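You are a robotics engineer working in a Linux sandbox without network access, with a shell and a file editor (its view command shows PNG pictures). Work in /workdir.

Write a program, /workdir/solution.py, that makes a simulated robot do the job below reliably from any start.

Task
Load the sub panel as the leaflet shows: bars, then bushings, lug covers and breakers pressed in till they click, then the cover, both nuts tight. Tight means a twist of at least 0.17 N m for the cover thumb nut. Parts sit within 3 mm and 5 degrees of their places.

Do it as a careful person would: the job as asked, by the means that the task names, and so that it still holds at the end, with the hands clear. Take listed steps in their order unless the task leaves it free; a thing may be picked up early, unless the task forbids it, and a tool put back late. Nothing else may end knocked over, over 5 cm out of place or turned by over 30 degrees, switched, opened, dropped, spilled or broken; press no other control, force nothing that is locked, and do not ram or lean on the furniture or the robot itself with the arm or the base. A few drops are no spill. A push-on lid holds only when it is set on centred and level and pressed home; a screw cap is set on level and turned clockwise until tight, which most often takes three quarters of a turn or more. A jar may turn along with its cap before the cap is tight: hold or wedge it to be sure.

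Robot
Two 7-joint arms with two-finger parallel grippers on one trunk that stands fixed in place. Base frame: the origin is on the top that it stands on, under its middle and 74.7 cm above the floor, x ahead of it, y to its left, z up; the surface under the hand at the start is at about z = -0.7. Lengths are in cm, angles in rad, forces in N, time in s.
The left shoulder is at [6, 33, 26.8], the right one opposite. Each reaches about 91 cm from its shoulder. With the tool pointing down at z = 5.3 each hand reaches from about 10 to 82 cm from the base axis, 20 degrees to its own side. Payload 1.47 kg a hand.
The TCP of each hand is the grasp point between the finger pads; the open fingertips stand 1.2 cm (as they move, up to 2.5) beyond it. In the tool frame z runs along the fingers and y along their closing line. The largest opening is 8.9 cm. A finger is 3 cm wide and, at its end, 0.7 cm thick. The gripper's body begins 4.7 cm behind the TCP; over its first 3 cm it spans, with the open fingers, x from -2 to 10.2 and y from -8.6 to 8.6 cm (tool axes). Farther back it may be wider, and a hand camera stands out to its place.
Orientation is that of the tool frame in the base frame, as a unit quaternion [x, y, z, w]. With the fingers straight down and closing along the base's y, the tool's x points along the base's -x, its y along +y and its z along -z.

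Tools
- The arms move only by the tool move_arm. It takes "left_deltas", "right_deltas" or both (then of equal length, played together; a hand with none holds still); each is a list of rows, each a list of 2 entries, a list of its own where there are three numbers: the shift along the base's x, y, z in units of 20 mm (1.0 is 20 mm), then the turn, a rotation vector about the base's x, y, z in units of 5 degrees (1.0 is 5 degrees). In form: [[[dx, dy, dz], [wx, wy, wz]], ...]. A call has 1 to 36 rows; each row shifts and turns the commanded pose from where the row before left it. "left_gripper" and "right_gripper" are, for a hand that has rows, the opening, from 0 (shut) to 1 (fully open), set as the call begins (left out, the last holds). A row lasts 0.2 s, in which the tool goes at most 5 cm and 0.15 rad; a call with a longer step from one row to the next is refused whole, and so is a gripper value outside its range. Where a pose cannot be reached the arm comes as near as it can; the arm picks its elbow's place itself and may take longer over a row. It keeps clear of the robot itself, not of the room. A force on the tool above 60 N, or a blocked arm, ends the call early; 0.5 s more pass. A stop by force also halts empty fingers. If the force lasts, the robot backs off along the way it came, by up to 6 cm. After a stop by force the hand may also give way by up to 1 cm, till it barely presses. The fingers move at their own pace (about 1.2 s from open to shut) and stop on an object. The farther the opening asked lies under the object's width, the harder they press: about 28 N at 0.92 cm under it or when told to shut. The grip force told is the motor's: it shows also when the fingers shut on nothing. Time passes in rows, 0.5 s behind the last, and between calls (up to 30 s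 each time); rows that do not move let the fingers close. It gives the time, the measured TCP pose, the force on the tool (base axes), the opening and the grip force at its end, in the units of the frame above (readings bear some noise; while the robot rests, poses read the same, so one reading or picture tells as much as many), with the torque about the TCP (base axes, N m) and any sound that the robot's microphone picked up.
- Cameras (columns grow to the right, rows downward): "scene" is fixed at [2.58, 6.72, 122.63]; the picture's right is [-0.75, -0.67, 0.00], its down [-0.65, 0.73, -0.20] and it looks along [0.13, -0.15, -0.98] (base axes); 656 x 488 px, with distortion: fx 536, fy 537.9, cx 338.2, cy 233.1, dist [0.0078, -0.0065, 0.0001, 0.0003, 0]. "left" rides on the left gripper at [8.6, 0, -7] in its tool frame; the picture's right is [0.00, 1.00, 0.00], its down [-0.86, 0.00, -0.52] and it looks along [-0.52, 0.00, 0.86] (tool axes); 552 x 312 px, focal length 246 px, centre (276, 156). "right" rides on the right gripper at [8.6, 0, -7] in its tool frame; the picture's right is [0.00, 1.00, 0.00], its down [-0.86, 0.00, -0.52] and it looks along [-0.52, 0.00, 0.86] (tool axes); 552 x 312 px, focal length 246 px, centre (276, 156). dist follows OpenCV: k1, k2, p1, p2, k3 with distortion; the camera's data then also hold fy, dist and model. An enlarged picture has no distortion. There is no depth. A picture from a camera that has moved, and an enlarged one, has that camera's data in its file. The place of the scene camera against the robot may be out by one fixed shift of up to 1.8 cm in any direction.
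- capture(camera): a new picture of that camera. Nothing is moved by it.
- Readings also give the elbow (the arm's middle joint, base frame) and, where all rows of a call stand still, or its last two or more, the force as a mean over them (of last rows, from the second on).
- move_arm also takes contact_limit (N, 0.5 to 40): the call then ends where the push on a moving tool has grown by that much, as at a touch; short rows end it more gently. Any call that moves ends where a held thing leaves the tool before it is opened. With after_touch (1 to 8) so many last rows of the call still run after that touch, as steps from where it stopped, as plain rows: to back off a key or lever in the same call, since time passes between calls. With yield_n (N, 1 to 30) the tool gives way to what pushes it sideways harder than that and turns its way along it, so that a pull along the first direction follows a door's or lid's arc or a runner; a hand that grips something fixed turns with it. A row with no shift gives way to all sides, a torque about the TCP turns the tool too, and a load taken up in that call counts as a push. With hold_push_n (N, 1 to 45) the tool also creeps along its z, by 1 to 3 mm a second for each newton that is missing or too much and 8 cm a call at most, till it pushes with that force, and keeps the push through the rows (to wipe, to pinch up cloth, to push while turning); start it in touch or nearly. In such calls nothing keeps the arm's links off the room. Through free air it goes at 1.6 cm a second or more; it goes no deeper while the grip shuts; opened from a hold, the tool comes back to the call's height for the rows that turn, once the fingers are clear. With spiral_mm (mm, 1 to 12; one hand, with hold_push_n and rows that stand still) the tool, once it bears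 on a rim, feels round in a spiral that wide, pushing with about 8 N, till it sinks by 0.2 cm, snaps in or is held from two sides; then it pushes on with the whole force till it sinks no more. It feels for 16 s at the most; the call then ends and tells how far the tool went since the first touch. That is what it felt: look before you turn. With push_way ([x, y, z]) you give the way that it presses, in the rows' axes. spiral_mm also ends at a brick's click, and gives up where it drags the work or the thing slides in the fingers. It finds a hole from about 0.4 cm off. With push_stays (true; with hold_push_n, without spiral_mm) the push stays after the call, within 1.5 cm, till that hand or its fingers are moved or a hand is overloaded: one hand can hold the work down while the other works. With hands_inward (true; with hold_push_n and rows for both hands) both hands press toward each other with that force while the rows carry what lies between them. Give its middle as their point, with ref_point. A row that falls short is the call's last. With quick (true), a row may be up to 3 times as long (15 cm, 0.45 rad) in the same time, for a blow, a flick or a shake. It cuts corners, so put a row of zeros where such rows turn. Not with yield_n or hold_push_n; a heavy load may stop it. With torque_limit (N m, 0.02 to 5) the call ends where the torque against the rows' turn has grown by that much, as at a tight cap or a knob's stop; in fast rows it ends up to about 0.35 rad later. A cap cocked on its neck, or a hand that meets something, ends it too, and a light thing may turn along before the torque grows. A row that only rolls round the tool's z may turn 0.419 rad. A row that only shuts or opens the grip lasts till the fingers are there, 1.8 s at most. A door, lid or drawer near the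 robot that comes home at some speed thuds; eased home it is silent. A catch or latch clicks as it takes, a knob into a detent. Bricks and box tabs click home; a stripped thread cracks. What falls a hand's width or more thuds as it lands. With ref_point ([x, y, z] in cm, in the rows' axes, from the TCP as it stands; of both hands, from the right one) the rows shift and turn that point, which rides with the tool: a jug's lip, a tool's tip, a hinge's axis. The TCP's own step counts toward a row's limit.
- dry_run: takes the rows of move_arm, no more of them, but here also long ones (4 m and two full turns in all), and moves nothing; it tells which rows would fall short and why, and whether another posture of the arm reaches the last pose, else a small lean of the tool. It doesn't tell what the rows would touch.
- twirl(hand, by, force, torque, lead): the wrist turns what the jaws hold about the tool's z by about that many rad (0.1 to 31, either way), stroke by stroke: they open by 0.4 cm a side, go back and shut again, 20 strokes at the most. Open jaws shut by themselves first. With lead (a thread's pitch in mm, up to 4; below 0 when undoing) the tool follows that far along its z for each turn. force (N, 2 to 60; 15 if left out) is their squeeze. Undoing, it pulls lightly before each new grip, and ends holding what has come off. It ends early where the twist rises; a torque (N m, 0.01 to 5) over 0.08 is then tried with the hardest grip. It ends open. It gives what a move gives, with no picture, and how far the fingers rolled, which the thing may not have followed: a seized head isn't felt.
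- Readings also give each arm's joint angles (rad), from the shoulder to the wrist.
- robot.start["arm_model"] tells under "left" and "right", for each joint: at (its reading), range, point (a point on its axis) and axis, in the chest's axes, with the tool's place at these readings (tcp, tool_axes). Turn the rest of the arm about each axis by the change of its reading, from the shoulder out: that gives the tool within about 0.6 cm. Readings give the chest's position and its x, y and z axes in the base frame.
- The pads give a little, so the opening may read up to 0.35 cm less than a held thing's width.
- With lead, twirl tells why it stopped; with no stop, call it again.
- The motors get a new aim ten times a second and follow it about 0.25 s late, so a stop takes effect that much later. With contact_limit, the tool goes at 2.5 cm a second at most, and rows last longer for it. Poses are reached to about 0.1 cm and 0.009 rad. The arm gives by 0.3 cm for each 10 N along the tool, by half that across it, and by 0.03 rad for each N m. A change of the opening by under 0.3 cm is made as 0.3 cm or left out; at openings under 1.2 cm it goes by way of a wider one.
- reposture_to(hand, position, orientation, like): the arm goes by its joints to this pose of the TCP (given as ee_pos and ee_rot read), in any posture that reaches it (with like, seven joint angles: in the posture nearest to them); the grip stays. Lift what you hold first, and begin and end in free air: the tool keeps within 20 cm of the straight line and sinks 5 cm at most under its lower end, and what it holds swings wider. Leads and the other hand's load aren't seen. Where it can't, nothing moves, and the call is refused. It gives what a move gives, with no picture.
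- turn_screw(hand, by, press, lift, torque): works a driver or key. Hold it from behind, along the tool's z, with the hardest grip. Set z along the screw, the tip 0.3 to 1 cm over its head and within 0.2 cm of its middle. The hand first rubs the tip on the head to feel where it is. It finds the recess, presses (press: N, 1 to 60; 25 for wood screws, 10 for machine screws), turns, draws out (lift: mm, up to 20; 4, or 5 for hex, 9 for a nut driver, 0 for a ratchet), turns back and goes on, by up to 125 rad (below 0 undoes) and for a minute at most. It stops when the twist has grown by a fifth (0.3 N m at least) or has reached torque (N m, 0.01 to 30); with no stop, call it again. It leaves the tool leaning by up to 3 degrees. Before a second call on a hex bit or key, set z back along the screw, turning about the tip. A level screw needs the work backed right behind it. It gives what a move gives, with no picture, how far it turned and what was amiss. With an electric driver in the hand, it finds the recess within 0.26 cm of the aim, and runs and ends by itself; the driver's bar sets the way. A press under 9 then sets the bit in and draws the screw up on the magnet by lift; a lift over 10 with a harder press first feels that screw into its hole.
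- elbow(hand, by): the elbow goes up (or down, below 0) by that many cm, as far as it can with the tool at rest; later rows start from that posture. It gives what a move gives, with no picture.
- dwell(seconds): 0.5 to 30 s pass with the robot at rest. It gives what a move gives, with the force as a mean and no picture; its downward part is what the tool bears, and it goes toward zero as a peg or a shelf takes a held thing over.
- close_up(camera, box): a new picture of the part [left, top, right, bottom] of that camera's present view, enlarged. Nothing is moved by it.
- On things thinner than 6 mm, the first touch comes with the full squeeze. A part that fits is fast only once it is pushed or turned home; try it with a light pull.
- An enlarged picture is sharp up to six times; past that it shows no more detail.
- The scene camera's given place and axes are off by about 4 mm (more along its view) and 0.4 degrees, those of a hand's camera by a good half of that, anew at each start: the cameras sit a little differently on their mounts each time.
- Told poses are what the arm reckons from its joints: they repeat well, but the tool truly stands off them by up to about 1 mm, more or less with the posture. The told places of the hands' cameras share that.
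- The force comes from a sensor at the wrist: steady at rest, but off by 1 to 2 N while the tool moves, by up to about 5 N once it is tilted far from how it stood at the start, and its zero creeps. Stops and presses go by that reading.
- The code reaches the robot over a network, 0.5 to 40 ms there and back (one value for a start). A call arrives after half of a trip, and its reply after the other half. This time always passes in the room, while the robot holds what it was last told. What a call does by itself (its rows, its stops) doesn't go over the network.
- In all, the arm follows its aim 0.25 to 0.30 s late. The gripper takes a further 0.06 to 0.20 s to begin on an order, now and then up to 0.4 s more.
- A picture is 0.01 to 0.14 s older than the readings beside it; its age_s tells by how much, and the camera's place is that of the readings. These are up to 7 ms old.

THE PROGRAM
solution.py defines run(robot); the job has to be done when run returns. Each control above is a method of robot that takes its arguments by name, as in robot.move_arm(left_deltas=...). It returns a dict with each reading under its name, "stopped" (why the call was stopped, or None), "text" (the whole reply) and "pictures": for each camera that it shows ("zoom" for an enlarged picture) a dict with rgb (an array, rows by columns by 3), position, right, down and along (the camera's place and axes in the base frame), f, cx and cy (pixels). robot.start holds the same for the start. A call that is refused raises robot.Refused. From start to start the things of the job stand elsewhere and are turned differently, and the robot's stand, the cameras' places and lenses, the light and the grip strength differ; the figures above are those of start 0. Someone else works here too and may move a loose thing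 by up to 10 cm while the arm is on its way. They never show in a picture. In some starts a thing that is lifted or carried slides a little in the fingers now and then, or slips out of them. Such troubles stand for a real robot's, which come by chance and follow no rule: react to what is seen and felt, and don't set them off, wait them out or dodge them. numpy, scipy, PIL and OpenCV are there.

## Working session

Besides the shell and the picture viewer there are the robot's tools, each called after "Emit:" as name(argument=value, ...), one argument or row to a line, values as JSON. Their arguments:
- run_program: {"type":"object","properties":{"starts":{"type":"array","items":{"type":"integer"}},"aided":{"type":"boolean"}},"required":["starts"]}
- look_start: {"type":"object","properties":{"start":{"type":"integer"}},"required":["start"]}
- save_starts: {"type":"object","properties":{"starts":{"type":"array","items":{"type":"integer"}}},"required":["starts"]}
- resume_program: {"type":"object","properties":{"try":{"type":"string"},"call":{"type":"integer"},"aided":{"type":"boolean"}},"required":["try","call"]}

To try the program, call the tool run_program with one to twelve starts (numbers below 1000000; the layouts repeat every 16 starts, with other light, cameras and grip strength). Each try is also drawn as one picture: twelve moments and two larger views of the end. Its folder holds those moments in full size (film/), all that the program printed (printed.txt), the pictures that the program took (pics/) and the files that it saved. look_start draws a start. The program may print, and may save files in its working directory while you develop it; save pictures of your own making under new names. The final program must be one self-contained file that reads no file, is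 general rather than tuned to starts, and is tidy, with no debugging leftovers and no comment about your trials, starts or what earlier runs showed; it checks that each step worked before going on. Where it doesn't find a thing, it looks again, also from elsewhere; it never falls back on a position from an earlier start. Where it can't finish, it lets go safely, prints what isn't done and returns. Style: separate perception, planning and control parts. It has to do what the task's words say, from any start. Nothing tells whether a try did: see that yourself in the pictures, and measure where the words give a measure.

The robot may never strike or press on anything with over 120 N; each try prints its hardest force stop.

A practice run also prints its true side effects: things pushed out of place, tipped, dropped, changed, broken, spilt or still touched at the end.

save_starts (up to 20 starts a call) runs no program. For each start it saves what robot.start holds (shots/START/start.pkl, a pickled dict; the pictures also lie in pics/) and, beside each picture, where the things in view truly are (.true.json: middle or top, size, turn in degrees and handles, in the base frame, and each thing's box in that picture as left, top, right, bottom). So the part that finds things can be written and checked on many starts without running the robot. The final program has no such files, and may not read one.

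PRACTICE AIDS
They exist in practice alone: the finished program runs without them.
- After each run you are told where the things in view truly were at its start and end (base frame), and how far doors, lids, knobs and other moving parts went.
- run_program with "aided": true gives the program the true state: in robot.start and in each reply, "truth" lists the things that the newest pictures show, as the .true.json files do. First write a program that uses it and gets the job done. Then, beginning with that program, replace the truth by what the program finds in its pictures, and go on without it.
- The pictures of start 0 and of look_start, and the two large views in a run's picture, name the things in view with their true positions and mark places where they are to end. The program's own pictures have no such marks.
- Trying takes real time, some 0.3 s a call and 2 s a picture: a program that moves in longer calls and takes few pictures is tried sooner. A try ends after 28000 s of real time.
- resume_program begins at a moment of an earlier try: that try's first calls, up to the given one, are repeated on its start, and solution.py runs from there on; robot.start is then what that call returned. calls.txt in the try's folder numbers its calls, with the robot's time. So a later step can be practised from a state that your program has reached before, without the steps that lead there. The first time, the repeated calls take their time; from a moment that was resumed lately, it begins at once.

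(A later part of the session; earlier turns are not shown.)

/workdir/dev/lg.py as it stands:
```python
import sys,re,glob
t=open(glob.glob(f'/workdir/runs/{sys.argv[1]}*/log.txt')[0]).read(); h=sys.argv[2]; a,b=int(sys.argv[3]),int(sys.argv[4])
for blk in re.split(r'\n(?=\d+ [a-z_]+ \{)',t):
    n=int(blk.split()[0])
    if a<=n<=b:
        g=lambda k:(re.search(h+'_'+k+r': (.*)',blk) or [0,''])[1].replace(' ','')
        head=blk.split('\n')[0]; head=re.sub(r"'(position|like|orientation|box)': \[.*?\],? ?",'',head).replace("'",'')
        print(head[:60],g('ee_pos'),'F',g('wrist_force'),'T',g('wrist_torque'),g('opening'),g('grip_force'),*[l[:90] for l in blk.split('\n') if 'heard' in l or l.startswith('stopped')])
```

Emit:
run_program(
  starts=[96,97,98,99,100,102,106],
  aided=true,
)

```text
start 96: the program ran to its end; ended at 2070 s after 1442 calls; force stops 0; side effects: none; picture: runs/060_start96/film.png
truly, at the start (base frame, cm): silver neutral bar middle [40.3, -51.8, 0.1], turned -90.0 degrees; copper ground bar middle [44.2, -18.8, 0.1], turned -120.0 degrees; gray panel cover middle [46.5, 40.3, 2.0], turned 97.0 degrees; black double breaker middle [17.4, -26.0, 1.8], turned -105.0 degrees; black single breaker middle [34.5, -36.9, 0.6], turned 126.0 degrees; gray double breaker middle [43.7, 1.6, 1.8], turned -25.0 degrees; white single breaker middle [32.6, -49.4, 0.6], turned 158.0 degrees; black single breaker middle [56.9, -32.6, 0.6], turned -87.0 degrees; black cable bushing middle [15.5, 16.5, 0.5], turned -164.0 degrees; yellow lug cover middle [26.6, 14.6, 0.4], turned -109.0 degrees; cover thumb nut middle [34.6, 14.2, 0.1], turned -70.0 degrees; black cable bushing middle [15.1, -5.7, 0.5], turned -180.0 degrees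; yellow lug cover middle [39.8, 16.9, 0.4], turned 157.0 degrees; cover thumb nut middle [25.5, 20.1, 0.1], turned -80.0 degrees; leaflet middle [63.5, -1.4, 12.6], turned -90.0 degrees
truly, at the end (base frame, cm): copper ground bar middle [22.2, -2.8, 4.6], turned -90.0 degrees; gray panel cover middle [28.5, -3.0, 9.5], turned -90.0 degrees; black double breaker middle [28.6, 4.8, 7.2], turned -90.0 degrees; gray single breaker middle [28.6, 0.9, 7.2], turned -90.0 degrees; black single breaker middle [28.5, -11.8, 7.2], turned -90.0 degrees; gray double breaker middle [28.5, -5.4, 7.2], turned -90.0 degrees; white single breaker middle [28.5, -9.2, 7.2], turned -90.0 degrees; black single breaker middle [28.5, -1.6, 7.2], turned -90.0 degrees; cover thumb nut middle [21.4, -16.4, 9.3], turned -153.0 degrees; cover thumb nut middle [35.7, 10.7, 9.3], turned -32.0 degrees
Looking again: the part slipped out of the fingers.
The panel is loaded and both nuts are tight.

start 97: the program ran to its end; ended at 1982 s after 1285 calls; force stops 0; side effects: none; picture: runs/060_start97/film.png
truly, at the start (base frame, cm): silver neutral bar middle [59.6, -41.2, 0.6], turned 49.0 degrees; copper ground bar middle [41.8, -19.8, 0.6], turned -65.0 degrees; gray panel cover middle [38.6, 32.6, 2.4], turned -14.0 degrees; black double breaker middle [23.4, -36.0, 2.3], turned 97.0 degrees; black single breaker middle [38.2, -51.9, 1.0], turned 85.0 degrees; gray double breaker middle [41.3, -6.4, 2.3], turned -146.0 degrees; white single breaker middle [39.6, -32.7, 1.0], turned 99.0 degrees; black single breaker middle [16.4, -49.5, 1.0], turned 128.0 degrees; black cable bushing middle [29.5, 14.9, 0.9], turned -60.0 degrees; yellow lug cover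 middle [18.5, -3.3, 0.8], turned 67.0 degrees; cover thumb nut middle [24.2, 17.3, 0.5], turned -101.0 degrees; black cable bushing middle [36.4, 13.8, 0.9], turned 15.0 degrees; yellow lug cover middle [10.3, 2.8, 0.8], turned 9.0 degrees; cover thumb nut middle [46.4, 11.4, 0.5], turned -20.0 degrees; leaflet middle [63.2, -11.3, 13.0], turned -96.0 degrees; panel cover rest middle [39.4, 26.7, 0.5], turned -88.0 degrees
truly, at the end (base frame, cm): silver neutral bar middle [35.0, -8.4, 5.1], turned 86.0 degrees; copper ground bar middle [22.4, -7.5, 5.1], turned 86.0 degrees; gray panel cover middle [28.6, -7.8, 10.0], turned 86.0 degrees; black double breaker middle [29.3, -0.3, 7.6], turned -94.0 degrees; gray single breaker middle [29.0, -4.1, 7.6], turned -94.0 degrees; black single breaker middle [28.8, -6.7, 7.6], turned -94.0 degrees; gray double breaker middle [28.5, -10.4, 7.6], turned -95.0 degrees; white single breaker middle [28.2, -14.2, 7.6], turned -94.0 degrees; black single breaker middle [28.0, -16.8, 7.6], turned -94.0 degrees; black cable bushing middle [24.7, -20.2, 2.2], turned -4.0 degrees; cover thumb nut middle [20.5, -20.9, 9.7], turned -176.0 degrees; black cable bushing middle [30.7, -20.7, 2.2], turned 57.0 degrees; cover thumb nut middle [36.8, 5.1, 9.7], turned 49.0 degrees
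Trying again: no clear way for the arm.
Looking again: the fingers did not get to the 15 A breaker.
The panel is loaded and both nuts are tight.

start 98: the program ran to its end; ended at 2333 s after 1515 calls; force stops 0; side effects: none; picture: runs/060_start98/film.png
truly, at the start (base frame, cm): silver neutral bar middle [57.1, -22.1, 0.2], turned -88.0 degrees; copper ground bar middle [47.2, -0.1, 0.2], turned -93.0 degrees; gray panel cover middle [44.8, 56.3, 2.1], turned -17.0 degrees; black double breaker middle [32.3, -23.5, 1.9], turned -50.0 degrees; gray single breaker middle [29.6, -8.7, 0.7], turned -44.0 degrees; black single breaker middle [19.5, -30.7, 0.7], turned -153.0 degrees; gray double breaker middle [44.2, 23.3, 1.9], turned -5.0 degrees; black single breaker middle [49.3, -19.5, 0.7], turned 97.0 degrees; black cable bushing middle [41.8, 6.1, 0.6], turned -128.0 degrees; cover thumb nut middle [18.3, 26.7, 0.2], turned 108.0 degrees; yellow lug cover middle [45.1, 34.1, 0.5], turned 21.0 degrees; leaflet middle [64.8, 19.4, 12.7], turned -87.0 degrees; panel cover rest middle [41.8, 52.4, 0.1], turned -89.0 degrees
truly, at the end (base frame, cm): silver neutral bar middle [35.4, 15.4, 4.7], turned -86.0 degrees; copper ground bar middle [22.9, 14.6, 4.7], turned -86.0 degrees; gray panel cover middle [29.2, 15.1, 9.6], turned -86.0 degrees; black double breaker middle [28.7, 22.7, 7.2], turned -86.0 degrees; gray single breaker middle [28.9, 18.8, 7.2], turned -85.0 degrees; black single breaker middle [29.8, 6.2, 7.3], turned -85.0 degrees; gray double breaker middle [29.3, 12.5, 7.2], turned -86.0 degrees; white single breaker middle [29.6, 8.7, 7.2], turned -86.0 degrees; black single breaker middle [29.1, 16.3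, 7.3], turned -86.0 degrees; black cable bushing middle [33.0, 2.7, 1.9], turned -8.0 degrees; cover thumb nut middle [23.0, 1.0, 9.4], turned 28.0 degrees; yellow lug cover middle [30.9, 28.0, 4.4], turned 4.0 degrees
Looking again: the part slipped out of the fingers.
The panel is loaded and both nuts are tight.

start 99: the program ran to its end; ended at 2362 s after 1534 calls; force stops 0; side effects: none; picture: runs/060_start99/film.png
truly, at the start (base frame, cm): silver neutral bar middle [57.2, -1.6, -0.2], turned 45.0 degrees; copper ground bar middle [42.1, 5.6, -0.2], turned -74.0 degrees; gray panel cover middle [33.5, 72.7, 1.5], turned 166.0 degrees; black double breaker middle [29.7, 3.5, 1.5], turned -84.0 degrees; gray single breaker middle [25.7, -19.0, 0.3], turned -107.0 degrees; gray double breaker middle [41.8, 21.2, 1.5], turned -76.0 degrees; white single breaker middle [16.7, 4.8, 0.3], turned 119.0 degrees; black single breaker middle [34.2, -7.2, 0.3], turned -79.0 degrees; black cable bushing middle [15.3, 50.1, 0.2], turned 82.0 degrees; yellow lug cover middle [13.3, 20.9, 0.1], turned 72.0 degrees; cover thumb nut middle [51.1, 31.0, -0.2], turned 40.0 degrees; black cable bushing middle [39.4, 47.0, 0.2], turned -125.0 degrees; yellow lug cover middle [50.5, 36.7, 0.1], turned 158.0 degrees; cover thumb nut middle [51.7, 21.8, -0.2], turned 165.0 degrees; leaflet middle [65.2, 26.7, 12.3], turned -92.0 degrees; panel cover rest middle [33.8, 64.5, -0.3], turned 98.0 degrees
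truly, at the end (base frame, cm): silver neutral bar middle [35.2, 25.1, 4.3], turned 88.0 degrees; copper ground bar middle [22.5, 25.6, 4.3], turned 87.0 degrees; gray panel cover middle [28.9, 25.3, 9.2], turned -92.0 degrees; black double breaker middle [29.2, 33.0, 6.8], turned -93.0 degrees; gray single breaker middle [29.1, 29.2, 6.8], turned -93.0 degrees; black single breaker middle [28.5, 16.5, 6.8], turned -93.0 degrees; gray double breaker middle [28.8, 22.8, 6.8], turned -93.0 degrees; white single breaker middle [28.6, 19.0, 6.8], turned -93.0 degrees; black single breaker middle [28.9, 26.6, 6.8], turned -93.0 degrees; cover thumb nut middle [21.2, 12.1, 9.0], turned 171.0 degrees; black cable bushing middle [31.3, 12.7, 1.5], turned -49.0 degrees; yellow lug cover middle [32.1, 38.0, 4.0], turned 177.0 degrees; cover thumb nut middle [36.6, 38.6, 9.0], turned -69.0 degrees
Looking again: the part slipped out of the fingers.
Looking again: the part slipped out of the fingers.
Looking again: the part slipped out of the fingers.
The panel is loaded and both nuts are tight.

start 100: the program ran to its end; ended at 1935 s after 1261 calls; force stops 0; side effects: none; picture: runs/060_start100/film.png
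truly, at the start (base frame, cm): silver neutral bar middle [33.1, -47.7, 0.2], turned 152.0 degrees; copper ground bar middle [53.5, -38.9, 0.2], turned -28.0 degrees; gray panel cover middle [31.2, 44.5, 2.1], turned 99.0 degrees; black double breaker middle [15.0, 6.6, 1.9], turned -15.0 degrees; gray single breaker middle [12.5, -4.8, 0.7], turned 9.0 degrees; black single breaker middle [47.8, -12.5, 0.7], turned 44.0 degrees; gray double breaker middle [57.8, -27.8, 1.9], turned -46.0 degrees; white single breaker middle [28.8, -29.9, 0.7], turned -28.0 degrees; black single breaker middle [41.1, -27.1, 0.7], turned -128.0 degrees; black cable bushing middle [43.6, 16.6, 0.6], turned -4.0 degrees; yellow lug cover middle [48.2, 2.8, 0.5], turned -122.0 degrees; cover thumb nut middle [47.2, 34.2, 0.2], turned -25.0 degrees; black cable bushing middle [54.2, 5.1, 0.6], turned -23.0 degrees; yellow lug cover middle [49.3, 24.2, 0.5], turned -166.0 degrees; leaflet middle [68.2, -0.2, 12.7], turned -90.0 degrees
truly, at the end (base frame, cm): copper ground bar middle [25.3, -0.1, 4.7], turned 90.0 degrees; gray panel cover middle [31.5, -0.1, 9.6], turned -89.0 degrees; black double breaker middle [31.5, 7.6, 7.2], turned -89.0 degrees; gray single breaker middle [31.6, 3.8, 7.2], turned -89.0 degrees; black single breaker middle [31.6, 1.3, 7.2], turned -90.0 degrees; gray double breaker middle [31.7, -2.5, 7.2], turned -89.0 degrees; white single breaker middle [31.7, -6.4, 7.2], turned -89.0 degrees; black single breaker middle [31.7, -8.9, 7.2], turned -89.0 degrees; black cable bushing middle [28.8, -12.6, 1.9], turned 28.0 degrees; yellow lug cover middle [28.8, 12.8, 4.4], turned 91.0 degrees; cover thumb nut middle [38.5, 13.7, 9.4], turned 169.0 degrees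; black cable bushing middle [34.8, -12.6, 1.9], turned 18.0 degrees; yellow lug cover middle [34.0, 12.8, 4.4], turned 1.0 degrees; cover thumb nut middle [24.7, -13.7, 9.4], turned -99.0 degrees
The panel is loaded and both nuts are tight.

start 102: the program ran to its end; ended at 1923 s after 1269 calls; force stops 1, the hardest at 60 N; side effects: none; picture: runs/060_start102/film.png
truly, at the start (base frame, cm): silver neutral bar middle [45.2, -60.0, 0.4], turned 129.0 degrees; copper ground bar middle [42.9, -45.6, 0.4], turned -57.0 degrees; gray panel cover middle [44.5, 22.3, 2.3], turned 175.0 degrees; black double breaker middle [24.5, -37.1, 2.1], turned -66.0 degrees; gray single breaker middle [12.9, -14.3, 0.8], turned -31.0 degrees; black single breaker middle [43.8, -28.9, 0.8], turned -56.0 degrees; gray double breaker middle [30.9, -47.3, 2.1], turned 111.0 degrees; white single breaker middle [23.0, -61.5, 0.8], turned -69.0 degrees; black single breaker middle [11.4, -44.7, 0.8], turned 110.0 degrees; black cable bushing middle [10.1, 13.0, 0.7], turned 87.0 degrees; yellow lug cover middle [42.2, 7.4, 0.6], turned 168.0 degrees; cover thumb nut middle [43.9, -9.0, 0.3], turned -20.0 degrees; black cable bushing middle [22.6, 9.2, 0.7], turned 74.0 degrees; yellow lug cover middle [29.0, 5.7, 0.6], turned -92.0 degrees; cover thumb nut middle [44.5, -0.8, 0.3], turned 119.0 degrees; leaflet middle [64.8, -16.9, 12.8], turned -93.0 degrees
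truly, at the end (base frame, cm): copper ground bar middle [23.7, -14.5, 4.9], turned -93.0 degrees; gray panel cover middle [30.0, -14.9, 9.8], turned 87.0 degrees; black double breaker middle [30.4, -7.3, 7.4], turned -94.0 degrees; gray single breaker middle [30.2, -11.1, 7.4], turned -94.0 degrees; black single breaker middle [30.1, -13.6, 7.4], turned -94.0 degrees; gray double breaker middle [29.8, -17.4, 7.4], turned -93.0 degrees; white single breaker middle [29.6, -21.2, 7.4], turned -93.0 degrees; black single breaker middle [29.5, -23.8, 7.4], turned -93.0 degrees; yellow lug cover middle [33.3, -2.3, 4.5], turned -2.0 degrees; cover thumb nut middle [37.9, -1.7, 9.5], turned -16.0 degrees; yellow lug cover middle [28.1, -2.0, 4.5], turned 89.0 degrees; cover thumb nut middle [22.1, -28.0, 9.5], turned 59.0 degrees
The panel is loaded and both nuts are tight.

start 106: the program ran to its end; ended at 1864 s after 1202 calls; force stops 0; side effects: none; picture: runs/060_start106/film.png
truly, at the start (base frame, cm): silver neutral bar middle [47.2, -25.0, 0.1], turned -34.0 degrees; copper ground bar middle [1.1, -19.8, 0.1], turned 55.0 degrees; gray panel cover middle [40.0, 34.4, 2.0], turned -4.0 degrees; black double breaker middle [34.2, -21.2, 1.8], turned -168.0 degrees; gray single breaker middle [16.0, -6.9, 0.5], turned 120.0 degrees; black single breaker middle [21.9, -30.1, 2.6], turned -107.0 degrees; gray double breaker middle [22.1, -44.8, 1.8], turned -41.0 degrees; white single breaker middle [52.1, -38.6, 0.5], turned 139.0 degrees; black single breaker middle [40.4, -44.9, 0.5], turned -133.0 degrees; black cable bushing middle [45.1, 16.9, 0.4], turned 164.0 degrees; cover thumb nut middle [46.1, 2.3, 0.0], turned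 -176.0 degrees; black cable bushing middle [8.9, 12.6, 0.4], turned -150.0 degrees; cover thumb nut middle [43.5, 7.6, 0.0], turned 63.0 degrees; leaflet middle [66.0, 1.4, 12.6], turned -93.0 degrees; panel cover rest middle [44.8, 31.7, 0.0], turned -107.0 degrees
truly, at the end (base frame, cm): silver neutral bar middle [36.8, 1.0, 4.6], turned 85.0 degrees; gray panel cover middle [30.6, 1.6, 9.5], turned -95.0 degrees; black double breaker middle [31.2, 9.2, 7.1], turned -95.0 degrees; gray single breaker middle [30.9, 5.4, 7.1], turned -95.0 degrees; black single breaker middle [30.7, 2.9, 7.1], turned -95.0 degrees; gray double breaker middle [30.4, -0.9, 7.1], turned -96.0 degrees; white single breaker middle [30.1, -4.7, 7.1], turned -94.0 degrees; black single breaker middle [29.8, -7.3, 7.1], turned -95.0 degrees; black cable bushing middle [32.5, -11.2, 1.8], turned -97.0 degrees; cover thumb nut middle [38.8, 14.6, 9.2], turned -85.0 degrees; cover thumb nut middle [22.4, -11.4, 9.2], turned -54.0 degrees
The panel is loaded and both nuts are tight.
```

```bash
cd /workdir && cat > dev/ends.py <<'E'
import sys,glob,cv2,numpy as np
ims=[]
for d in sorted(glob.glob(f'/workdir/runs/{sys.argv[1]}*/end.png')):
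    im=cv2.imread(d); cv2.putText(im,d.split('/')[-2],(4,14),0,0.5,(0,255,255),1); ims.append(im)
while len(ims)%3: ims.append(ims[0]*0)
cv2.imwrite('/workdir/pics/a.png',np.vstack([np.hstack(ims[k:k+3]) for k in range(0,len(ims),3)]))
E
python3 dev/ends.py 060; grep -n -B3 -A6 "^\*\* [TL][ro]" runs/060_start97/trace.txt | cut -c1-200; grep -n "^stopped" runs/060_start102/log.txt | grep -v "as much as was asked\|torque\|twist\|sank" | cut -c1-200; grep -h "screwed" runs/060*/trace.txt | sed 's/.*| //' | cut -c1-220
```

```text
41-    [-0.08,-0.03>0.43] 0.30/1 0.20/-0 0.04/-0 -0.04/2 | -0.05/6 -0.05/12(4) -0.06/16(5) -0.06/21(5) -0.06/25(7) -0.07/30(7) -0.07/34(8) -0.09/39(9) -0.20/40(6)! -0.20/10(13) -0.19/7(8) -0.19/2(9) -
42-  shows True [0.02 0.01 0.01] 0.79 s126 [('[0.1 0.1 0.1]', 0)]
43-20 A breaker left to [64 26]up1 from [1.1 -16.0 0.9] up-0.0 w7.6 tilt30 cost18 c466 t797
44:** Trying again: no clear way for the arm. c471 s127
45-20 A breaker right to [12 14]up1 from [1.1 -16.0 0.9] up-0.0 w7.6 tilt45 cost19 c471 t834
46-  seen [0.21 -0.10 0.10] [-0 0 -0] s127  [0.05 0.03 0.02]0.83 [0.00 0.01 -0.01]0.81 [0.03 0.00 -0.00]0.91
47-20 A breaker right SEAT from [12.0 14.0 3.1] up1.0 w4.4 tilt0 cost7 c503 t894
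48-  seen [0.07 -0.04 -0.18] [-0 0 -0] s131  [0.01 0.00 0.05]0.69 [0.00 -0.01 0.02]0.69 [-0.02 -0.01 0.00]0.55
49-  inhand [0.01 0.00 0.01] [0.1 0.0 -0.0] 0.79 s135 panel [0.02 -0.02 0.12] 0.66
50-    [0.01,-0.05>0.13] 0.12/4 0.12/3 0.12/4 0.12/4 | 0.12/7 0.11/11 0.13/18(6) 0.12/21(5) 0.03/26(7)! 0.03/5(8) 0.03/2(6) 0.03/1(5) 0.03/2 0.03/0
--
74-  shows True [0.01 -0.04 -0.00] 0.88 s174 [('[0.1 0.1 0.1]', 0)]
75-15 A breaker right to [34 -47]up0 from [16.5 -49.3 1.2] up0.0 w7.6 tilt45 cost24 c802 t1353
76-  seen [-0.15 0.15 -0.40] [0 -0 -1] s175  [0.00 -0.01 0.01]0.37
77:** Looking again: the fingers did not get to the 15 A breaker. c817 s177
78-  search [16.9 -52.4 10.2]
79-  review [17 -52] c843 t1391 gone [] new ['15 A breaker[22.8 -49.3 0.7]up-0.0'] missing [] strays 8
80-  spot [23 -49 1] [2] c857 s193+4 t1412 [22.6 -49.5 1.0] tilt90 sup0.68 [('e breaker', 90)]
81-15 A breaker left to [48 2]up1 from [22.6 -49.5 1.0] up-0.0 w7.6 tilt45 cost23 c857 t1413
82-  seen [0.10 0.02 -0.03] [0 0 -0] s197  [0.00 -0.03 -0.05]0.86 [-0.03 -0.03 -0.08]0.92 [-0.07 -0.02 0.00]0.90
83-15 A breaker left SEAT from [48.0 2.0 3.1] up1.0 w4.4 tilt0 cost7 c887 t1459
16197:stopped in row 3 (right hand): the force on the tool passed its limit at 60 N (the readings are from after the stop); the commanded pose is now the measured one
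0.08/1 twirl:0.157/the twist at the wrist rose  twirl:0.017/the twist at the wrist rose  screwed True strokes 25 z0.10
0.01/0 0.01/0 0.01/1 twirl:0.017/the twist at the wrist rose  twirl:0.017/the twist at the wrist rose  screwed True strokes 24 z-0.07
0.05/3 0.05/1 0.05/-2 twirl:0.017/the twist at the wrist rose  twirl:0.017/the twist at the wrist rose  screwed True strokes 24 z-0.04
0.13/3 0.13/1 twirl:0.017/the twist at the wrist rose  twirl:0.017/the twist at the wrist rose  screwed True strokes 24 z0.02
0.05/-0 0.05/-0 0.05/1 twirl:0.0/the twist at the wrist rose  twirl:0.017/the twist at the wrist rose  screwed True strokes 24 z0.09
0.10/2 0.10/-1(5) 0.10/1 twirl:0.0/the twist at the wrist rose  twirl:0.0/the twist at the wrist rose  screwed True strokes 24 z-0.03
0.09/-1(5) 0.09/3 0.09/1 twirl:0.593/None twirl:0.017/the twist at the wrist rose  twirl:0.017/the twist at the wrist rose  screwed True strokes 25 z-0.01
0.10/3 0.10/1 twirl:0.017/the twist at the wrist rose  twirl:0.017/the twist at the wrist rose  screwed True strokes 24 z0.06
twirl:0.0/the twist at the wrist rose  twirl:0.0/the twist at the wrist rose  screwed True strokes 25 z-0.11
0.04/1 twirl:0.017/the twist at the wrist rose  twirl:0.017/the twist at the wrist rose  screwed True strokes 25 z-0.04
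0.08/3 0.08/-2 0.08/0 twirl:0.017/the twist at the wrist rose  twirl:0.017/the twist at the wrist rose  screwed True strokes 24 z0.09
twirl:0.017/the twist at the wrist rose  twirl:0.017/the twist at the wrist rose  screwed True strokes 24 z-0.06
twirl:0.017/the twist at the wrist rose  twirl:0.0/the twist at the wrist rose  screwed True strokes 25 z-0.01
0.09/1 twirl:0.017/the twist at the wrist rose  twirl:0.017/the twist at the wrist rose  screwed True strokes 24 z-0.07
```

View /workdir/pics/a.png

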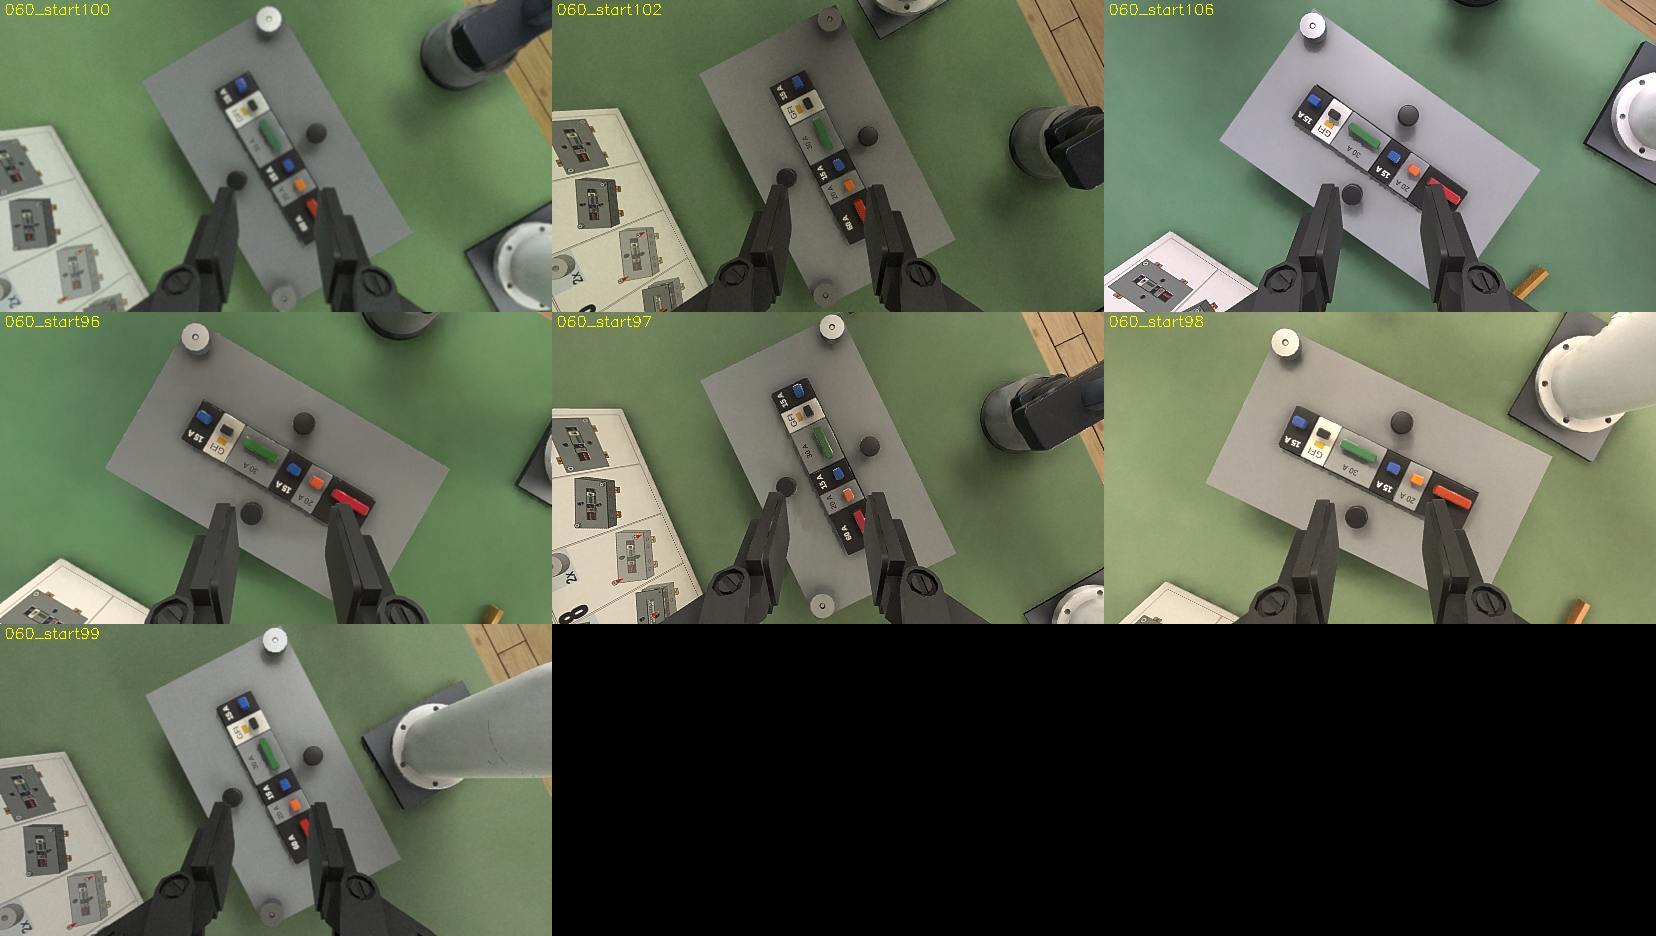

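```bash
cd /workdir && n=$(head -16197 runs/060_start102/log.txt | grep -E "^[0-9]+ [a-z_]+ \{" | tail -1 | cut -d' ' -f1); cd dev; python3 lg.py 060_start102 right $((n-5)) $((n+3)) | cut -c1-170; cd ..; grep -E "^[a-zA-Z0-9].* c[0-9]+ t" runs/060_start102/trace.txt | awk -v n=$n '{c=$(NF-1); sub("c","",c); if (c+0<n) l=$0} END{print l}'; cat runs/06*/trace.txt runs/059*/trace.txt runs/053*/trace.txt | grep -o "[0-9.-]*/[0-9]*[^ ]* [0-9.-]*/[0-9]*[^ ]*!" | sed 's/^[^/]*\/\([0-9]*\).*/\1/' | sort -n | uniq -c | awk '{printf "%s:%s ",$2,$1}'
```

```text
886 move_arm {contact_limit: 3.0} [29.45,-24.29,12.2] F [-0.1,0.1,-0.9] T [-0.12,0.0,0.02] 4.41 27.8 stopped in row 2 (right hand): the force on the tool changed by as mu
887 move_arm {} [29.45,-24.28,12.16] F [-1.3,-7.2,1.1] T [-0.24,0.02,0.04] 4.41 28.2
888 move_arm {} [29.45,-24.29,12.15] F [-0.7,-3.5,0.2] T [-0.22,0.05,0.03] 4.41 28.2
889 move_arm {} [29.5,-24.29,12.06] F [-0.4,-3.3,0.7] T [-0.29,0.05,0.03] 4.41 27.7
890 move_arm {} [29.5,-24.29,12.06] F [-0.3,-3.4,0.8] T [-0.28,0.07,0.03] 4.41 27.6
891 move_arm {} [29.38,-24.35,11.94] F [-0.5,0.8,-1.2] T [-0.13,-0.04,0.02] 4.41 27.4 stopped in row 3 (right hand): the force on the tool passed its limit at 60 N (the r
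892 move_arm {} [29.36,-24.36,11.89] F [-0.5,0.5,-0.9] T [-0.09,-0.04,0.01] 4.41 27.9
893 move_arm {} [29.39,-24.27,11.73] F [-0.3,-0.9,-1.0] T [-0.09,-0.04,0.04] 4.41 28.1
894 move_arm {} [29.33,-24.26,11.7] F [-0.5,-3.6,0.4] T [-0.17,0.03,0.04] 4.41 27.7
end c1269 t2080 sim1923
5:3 6:5 7:2 8:4 9:3 10:5 11:4 12:8 13:5 14:7 15:3 16:3 17:7 18:3 19:4 20:6 21:3 22:4 23:2 24:2 25:7 26:7 27:2 28:6 29:6 30:7 31:2 32:12 33:2 34:5 35:5 36:2 37:2 38:1 39:2 40:2 41:1 43:1 
```

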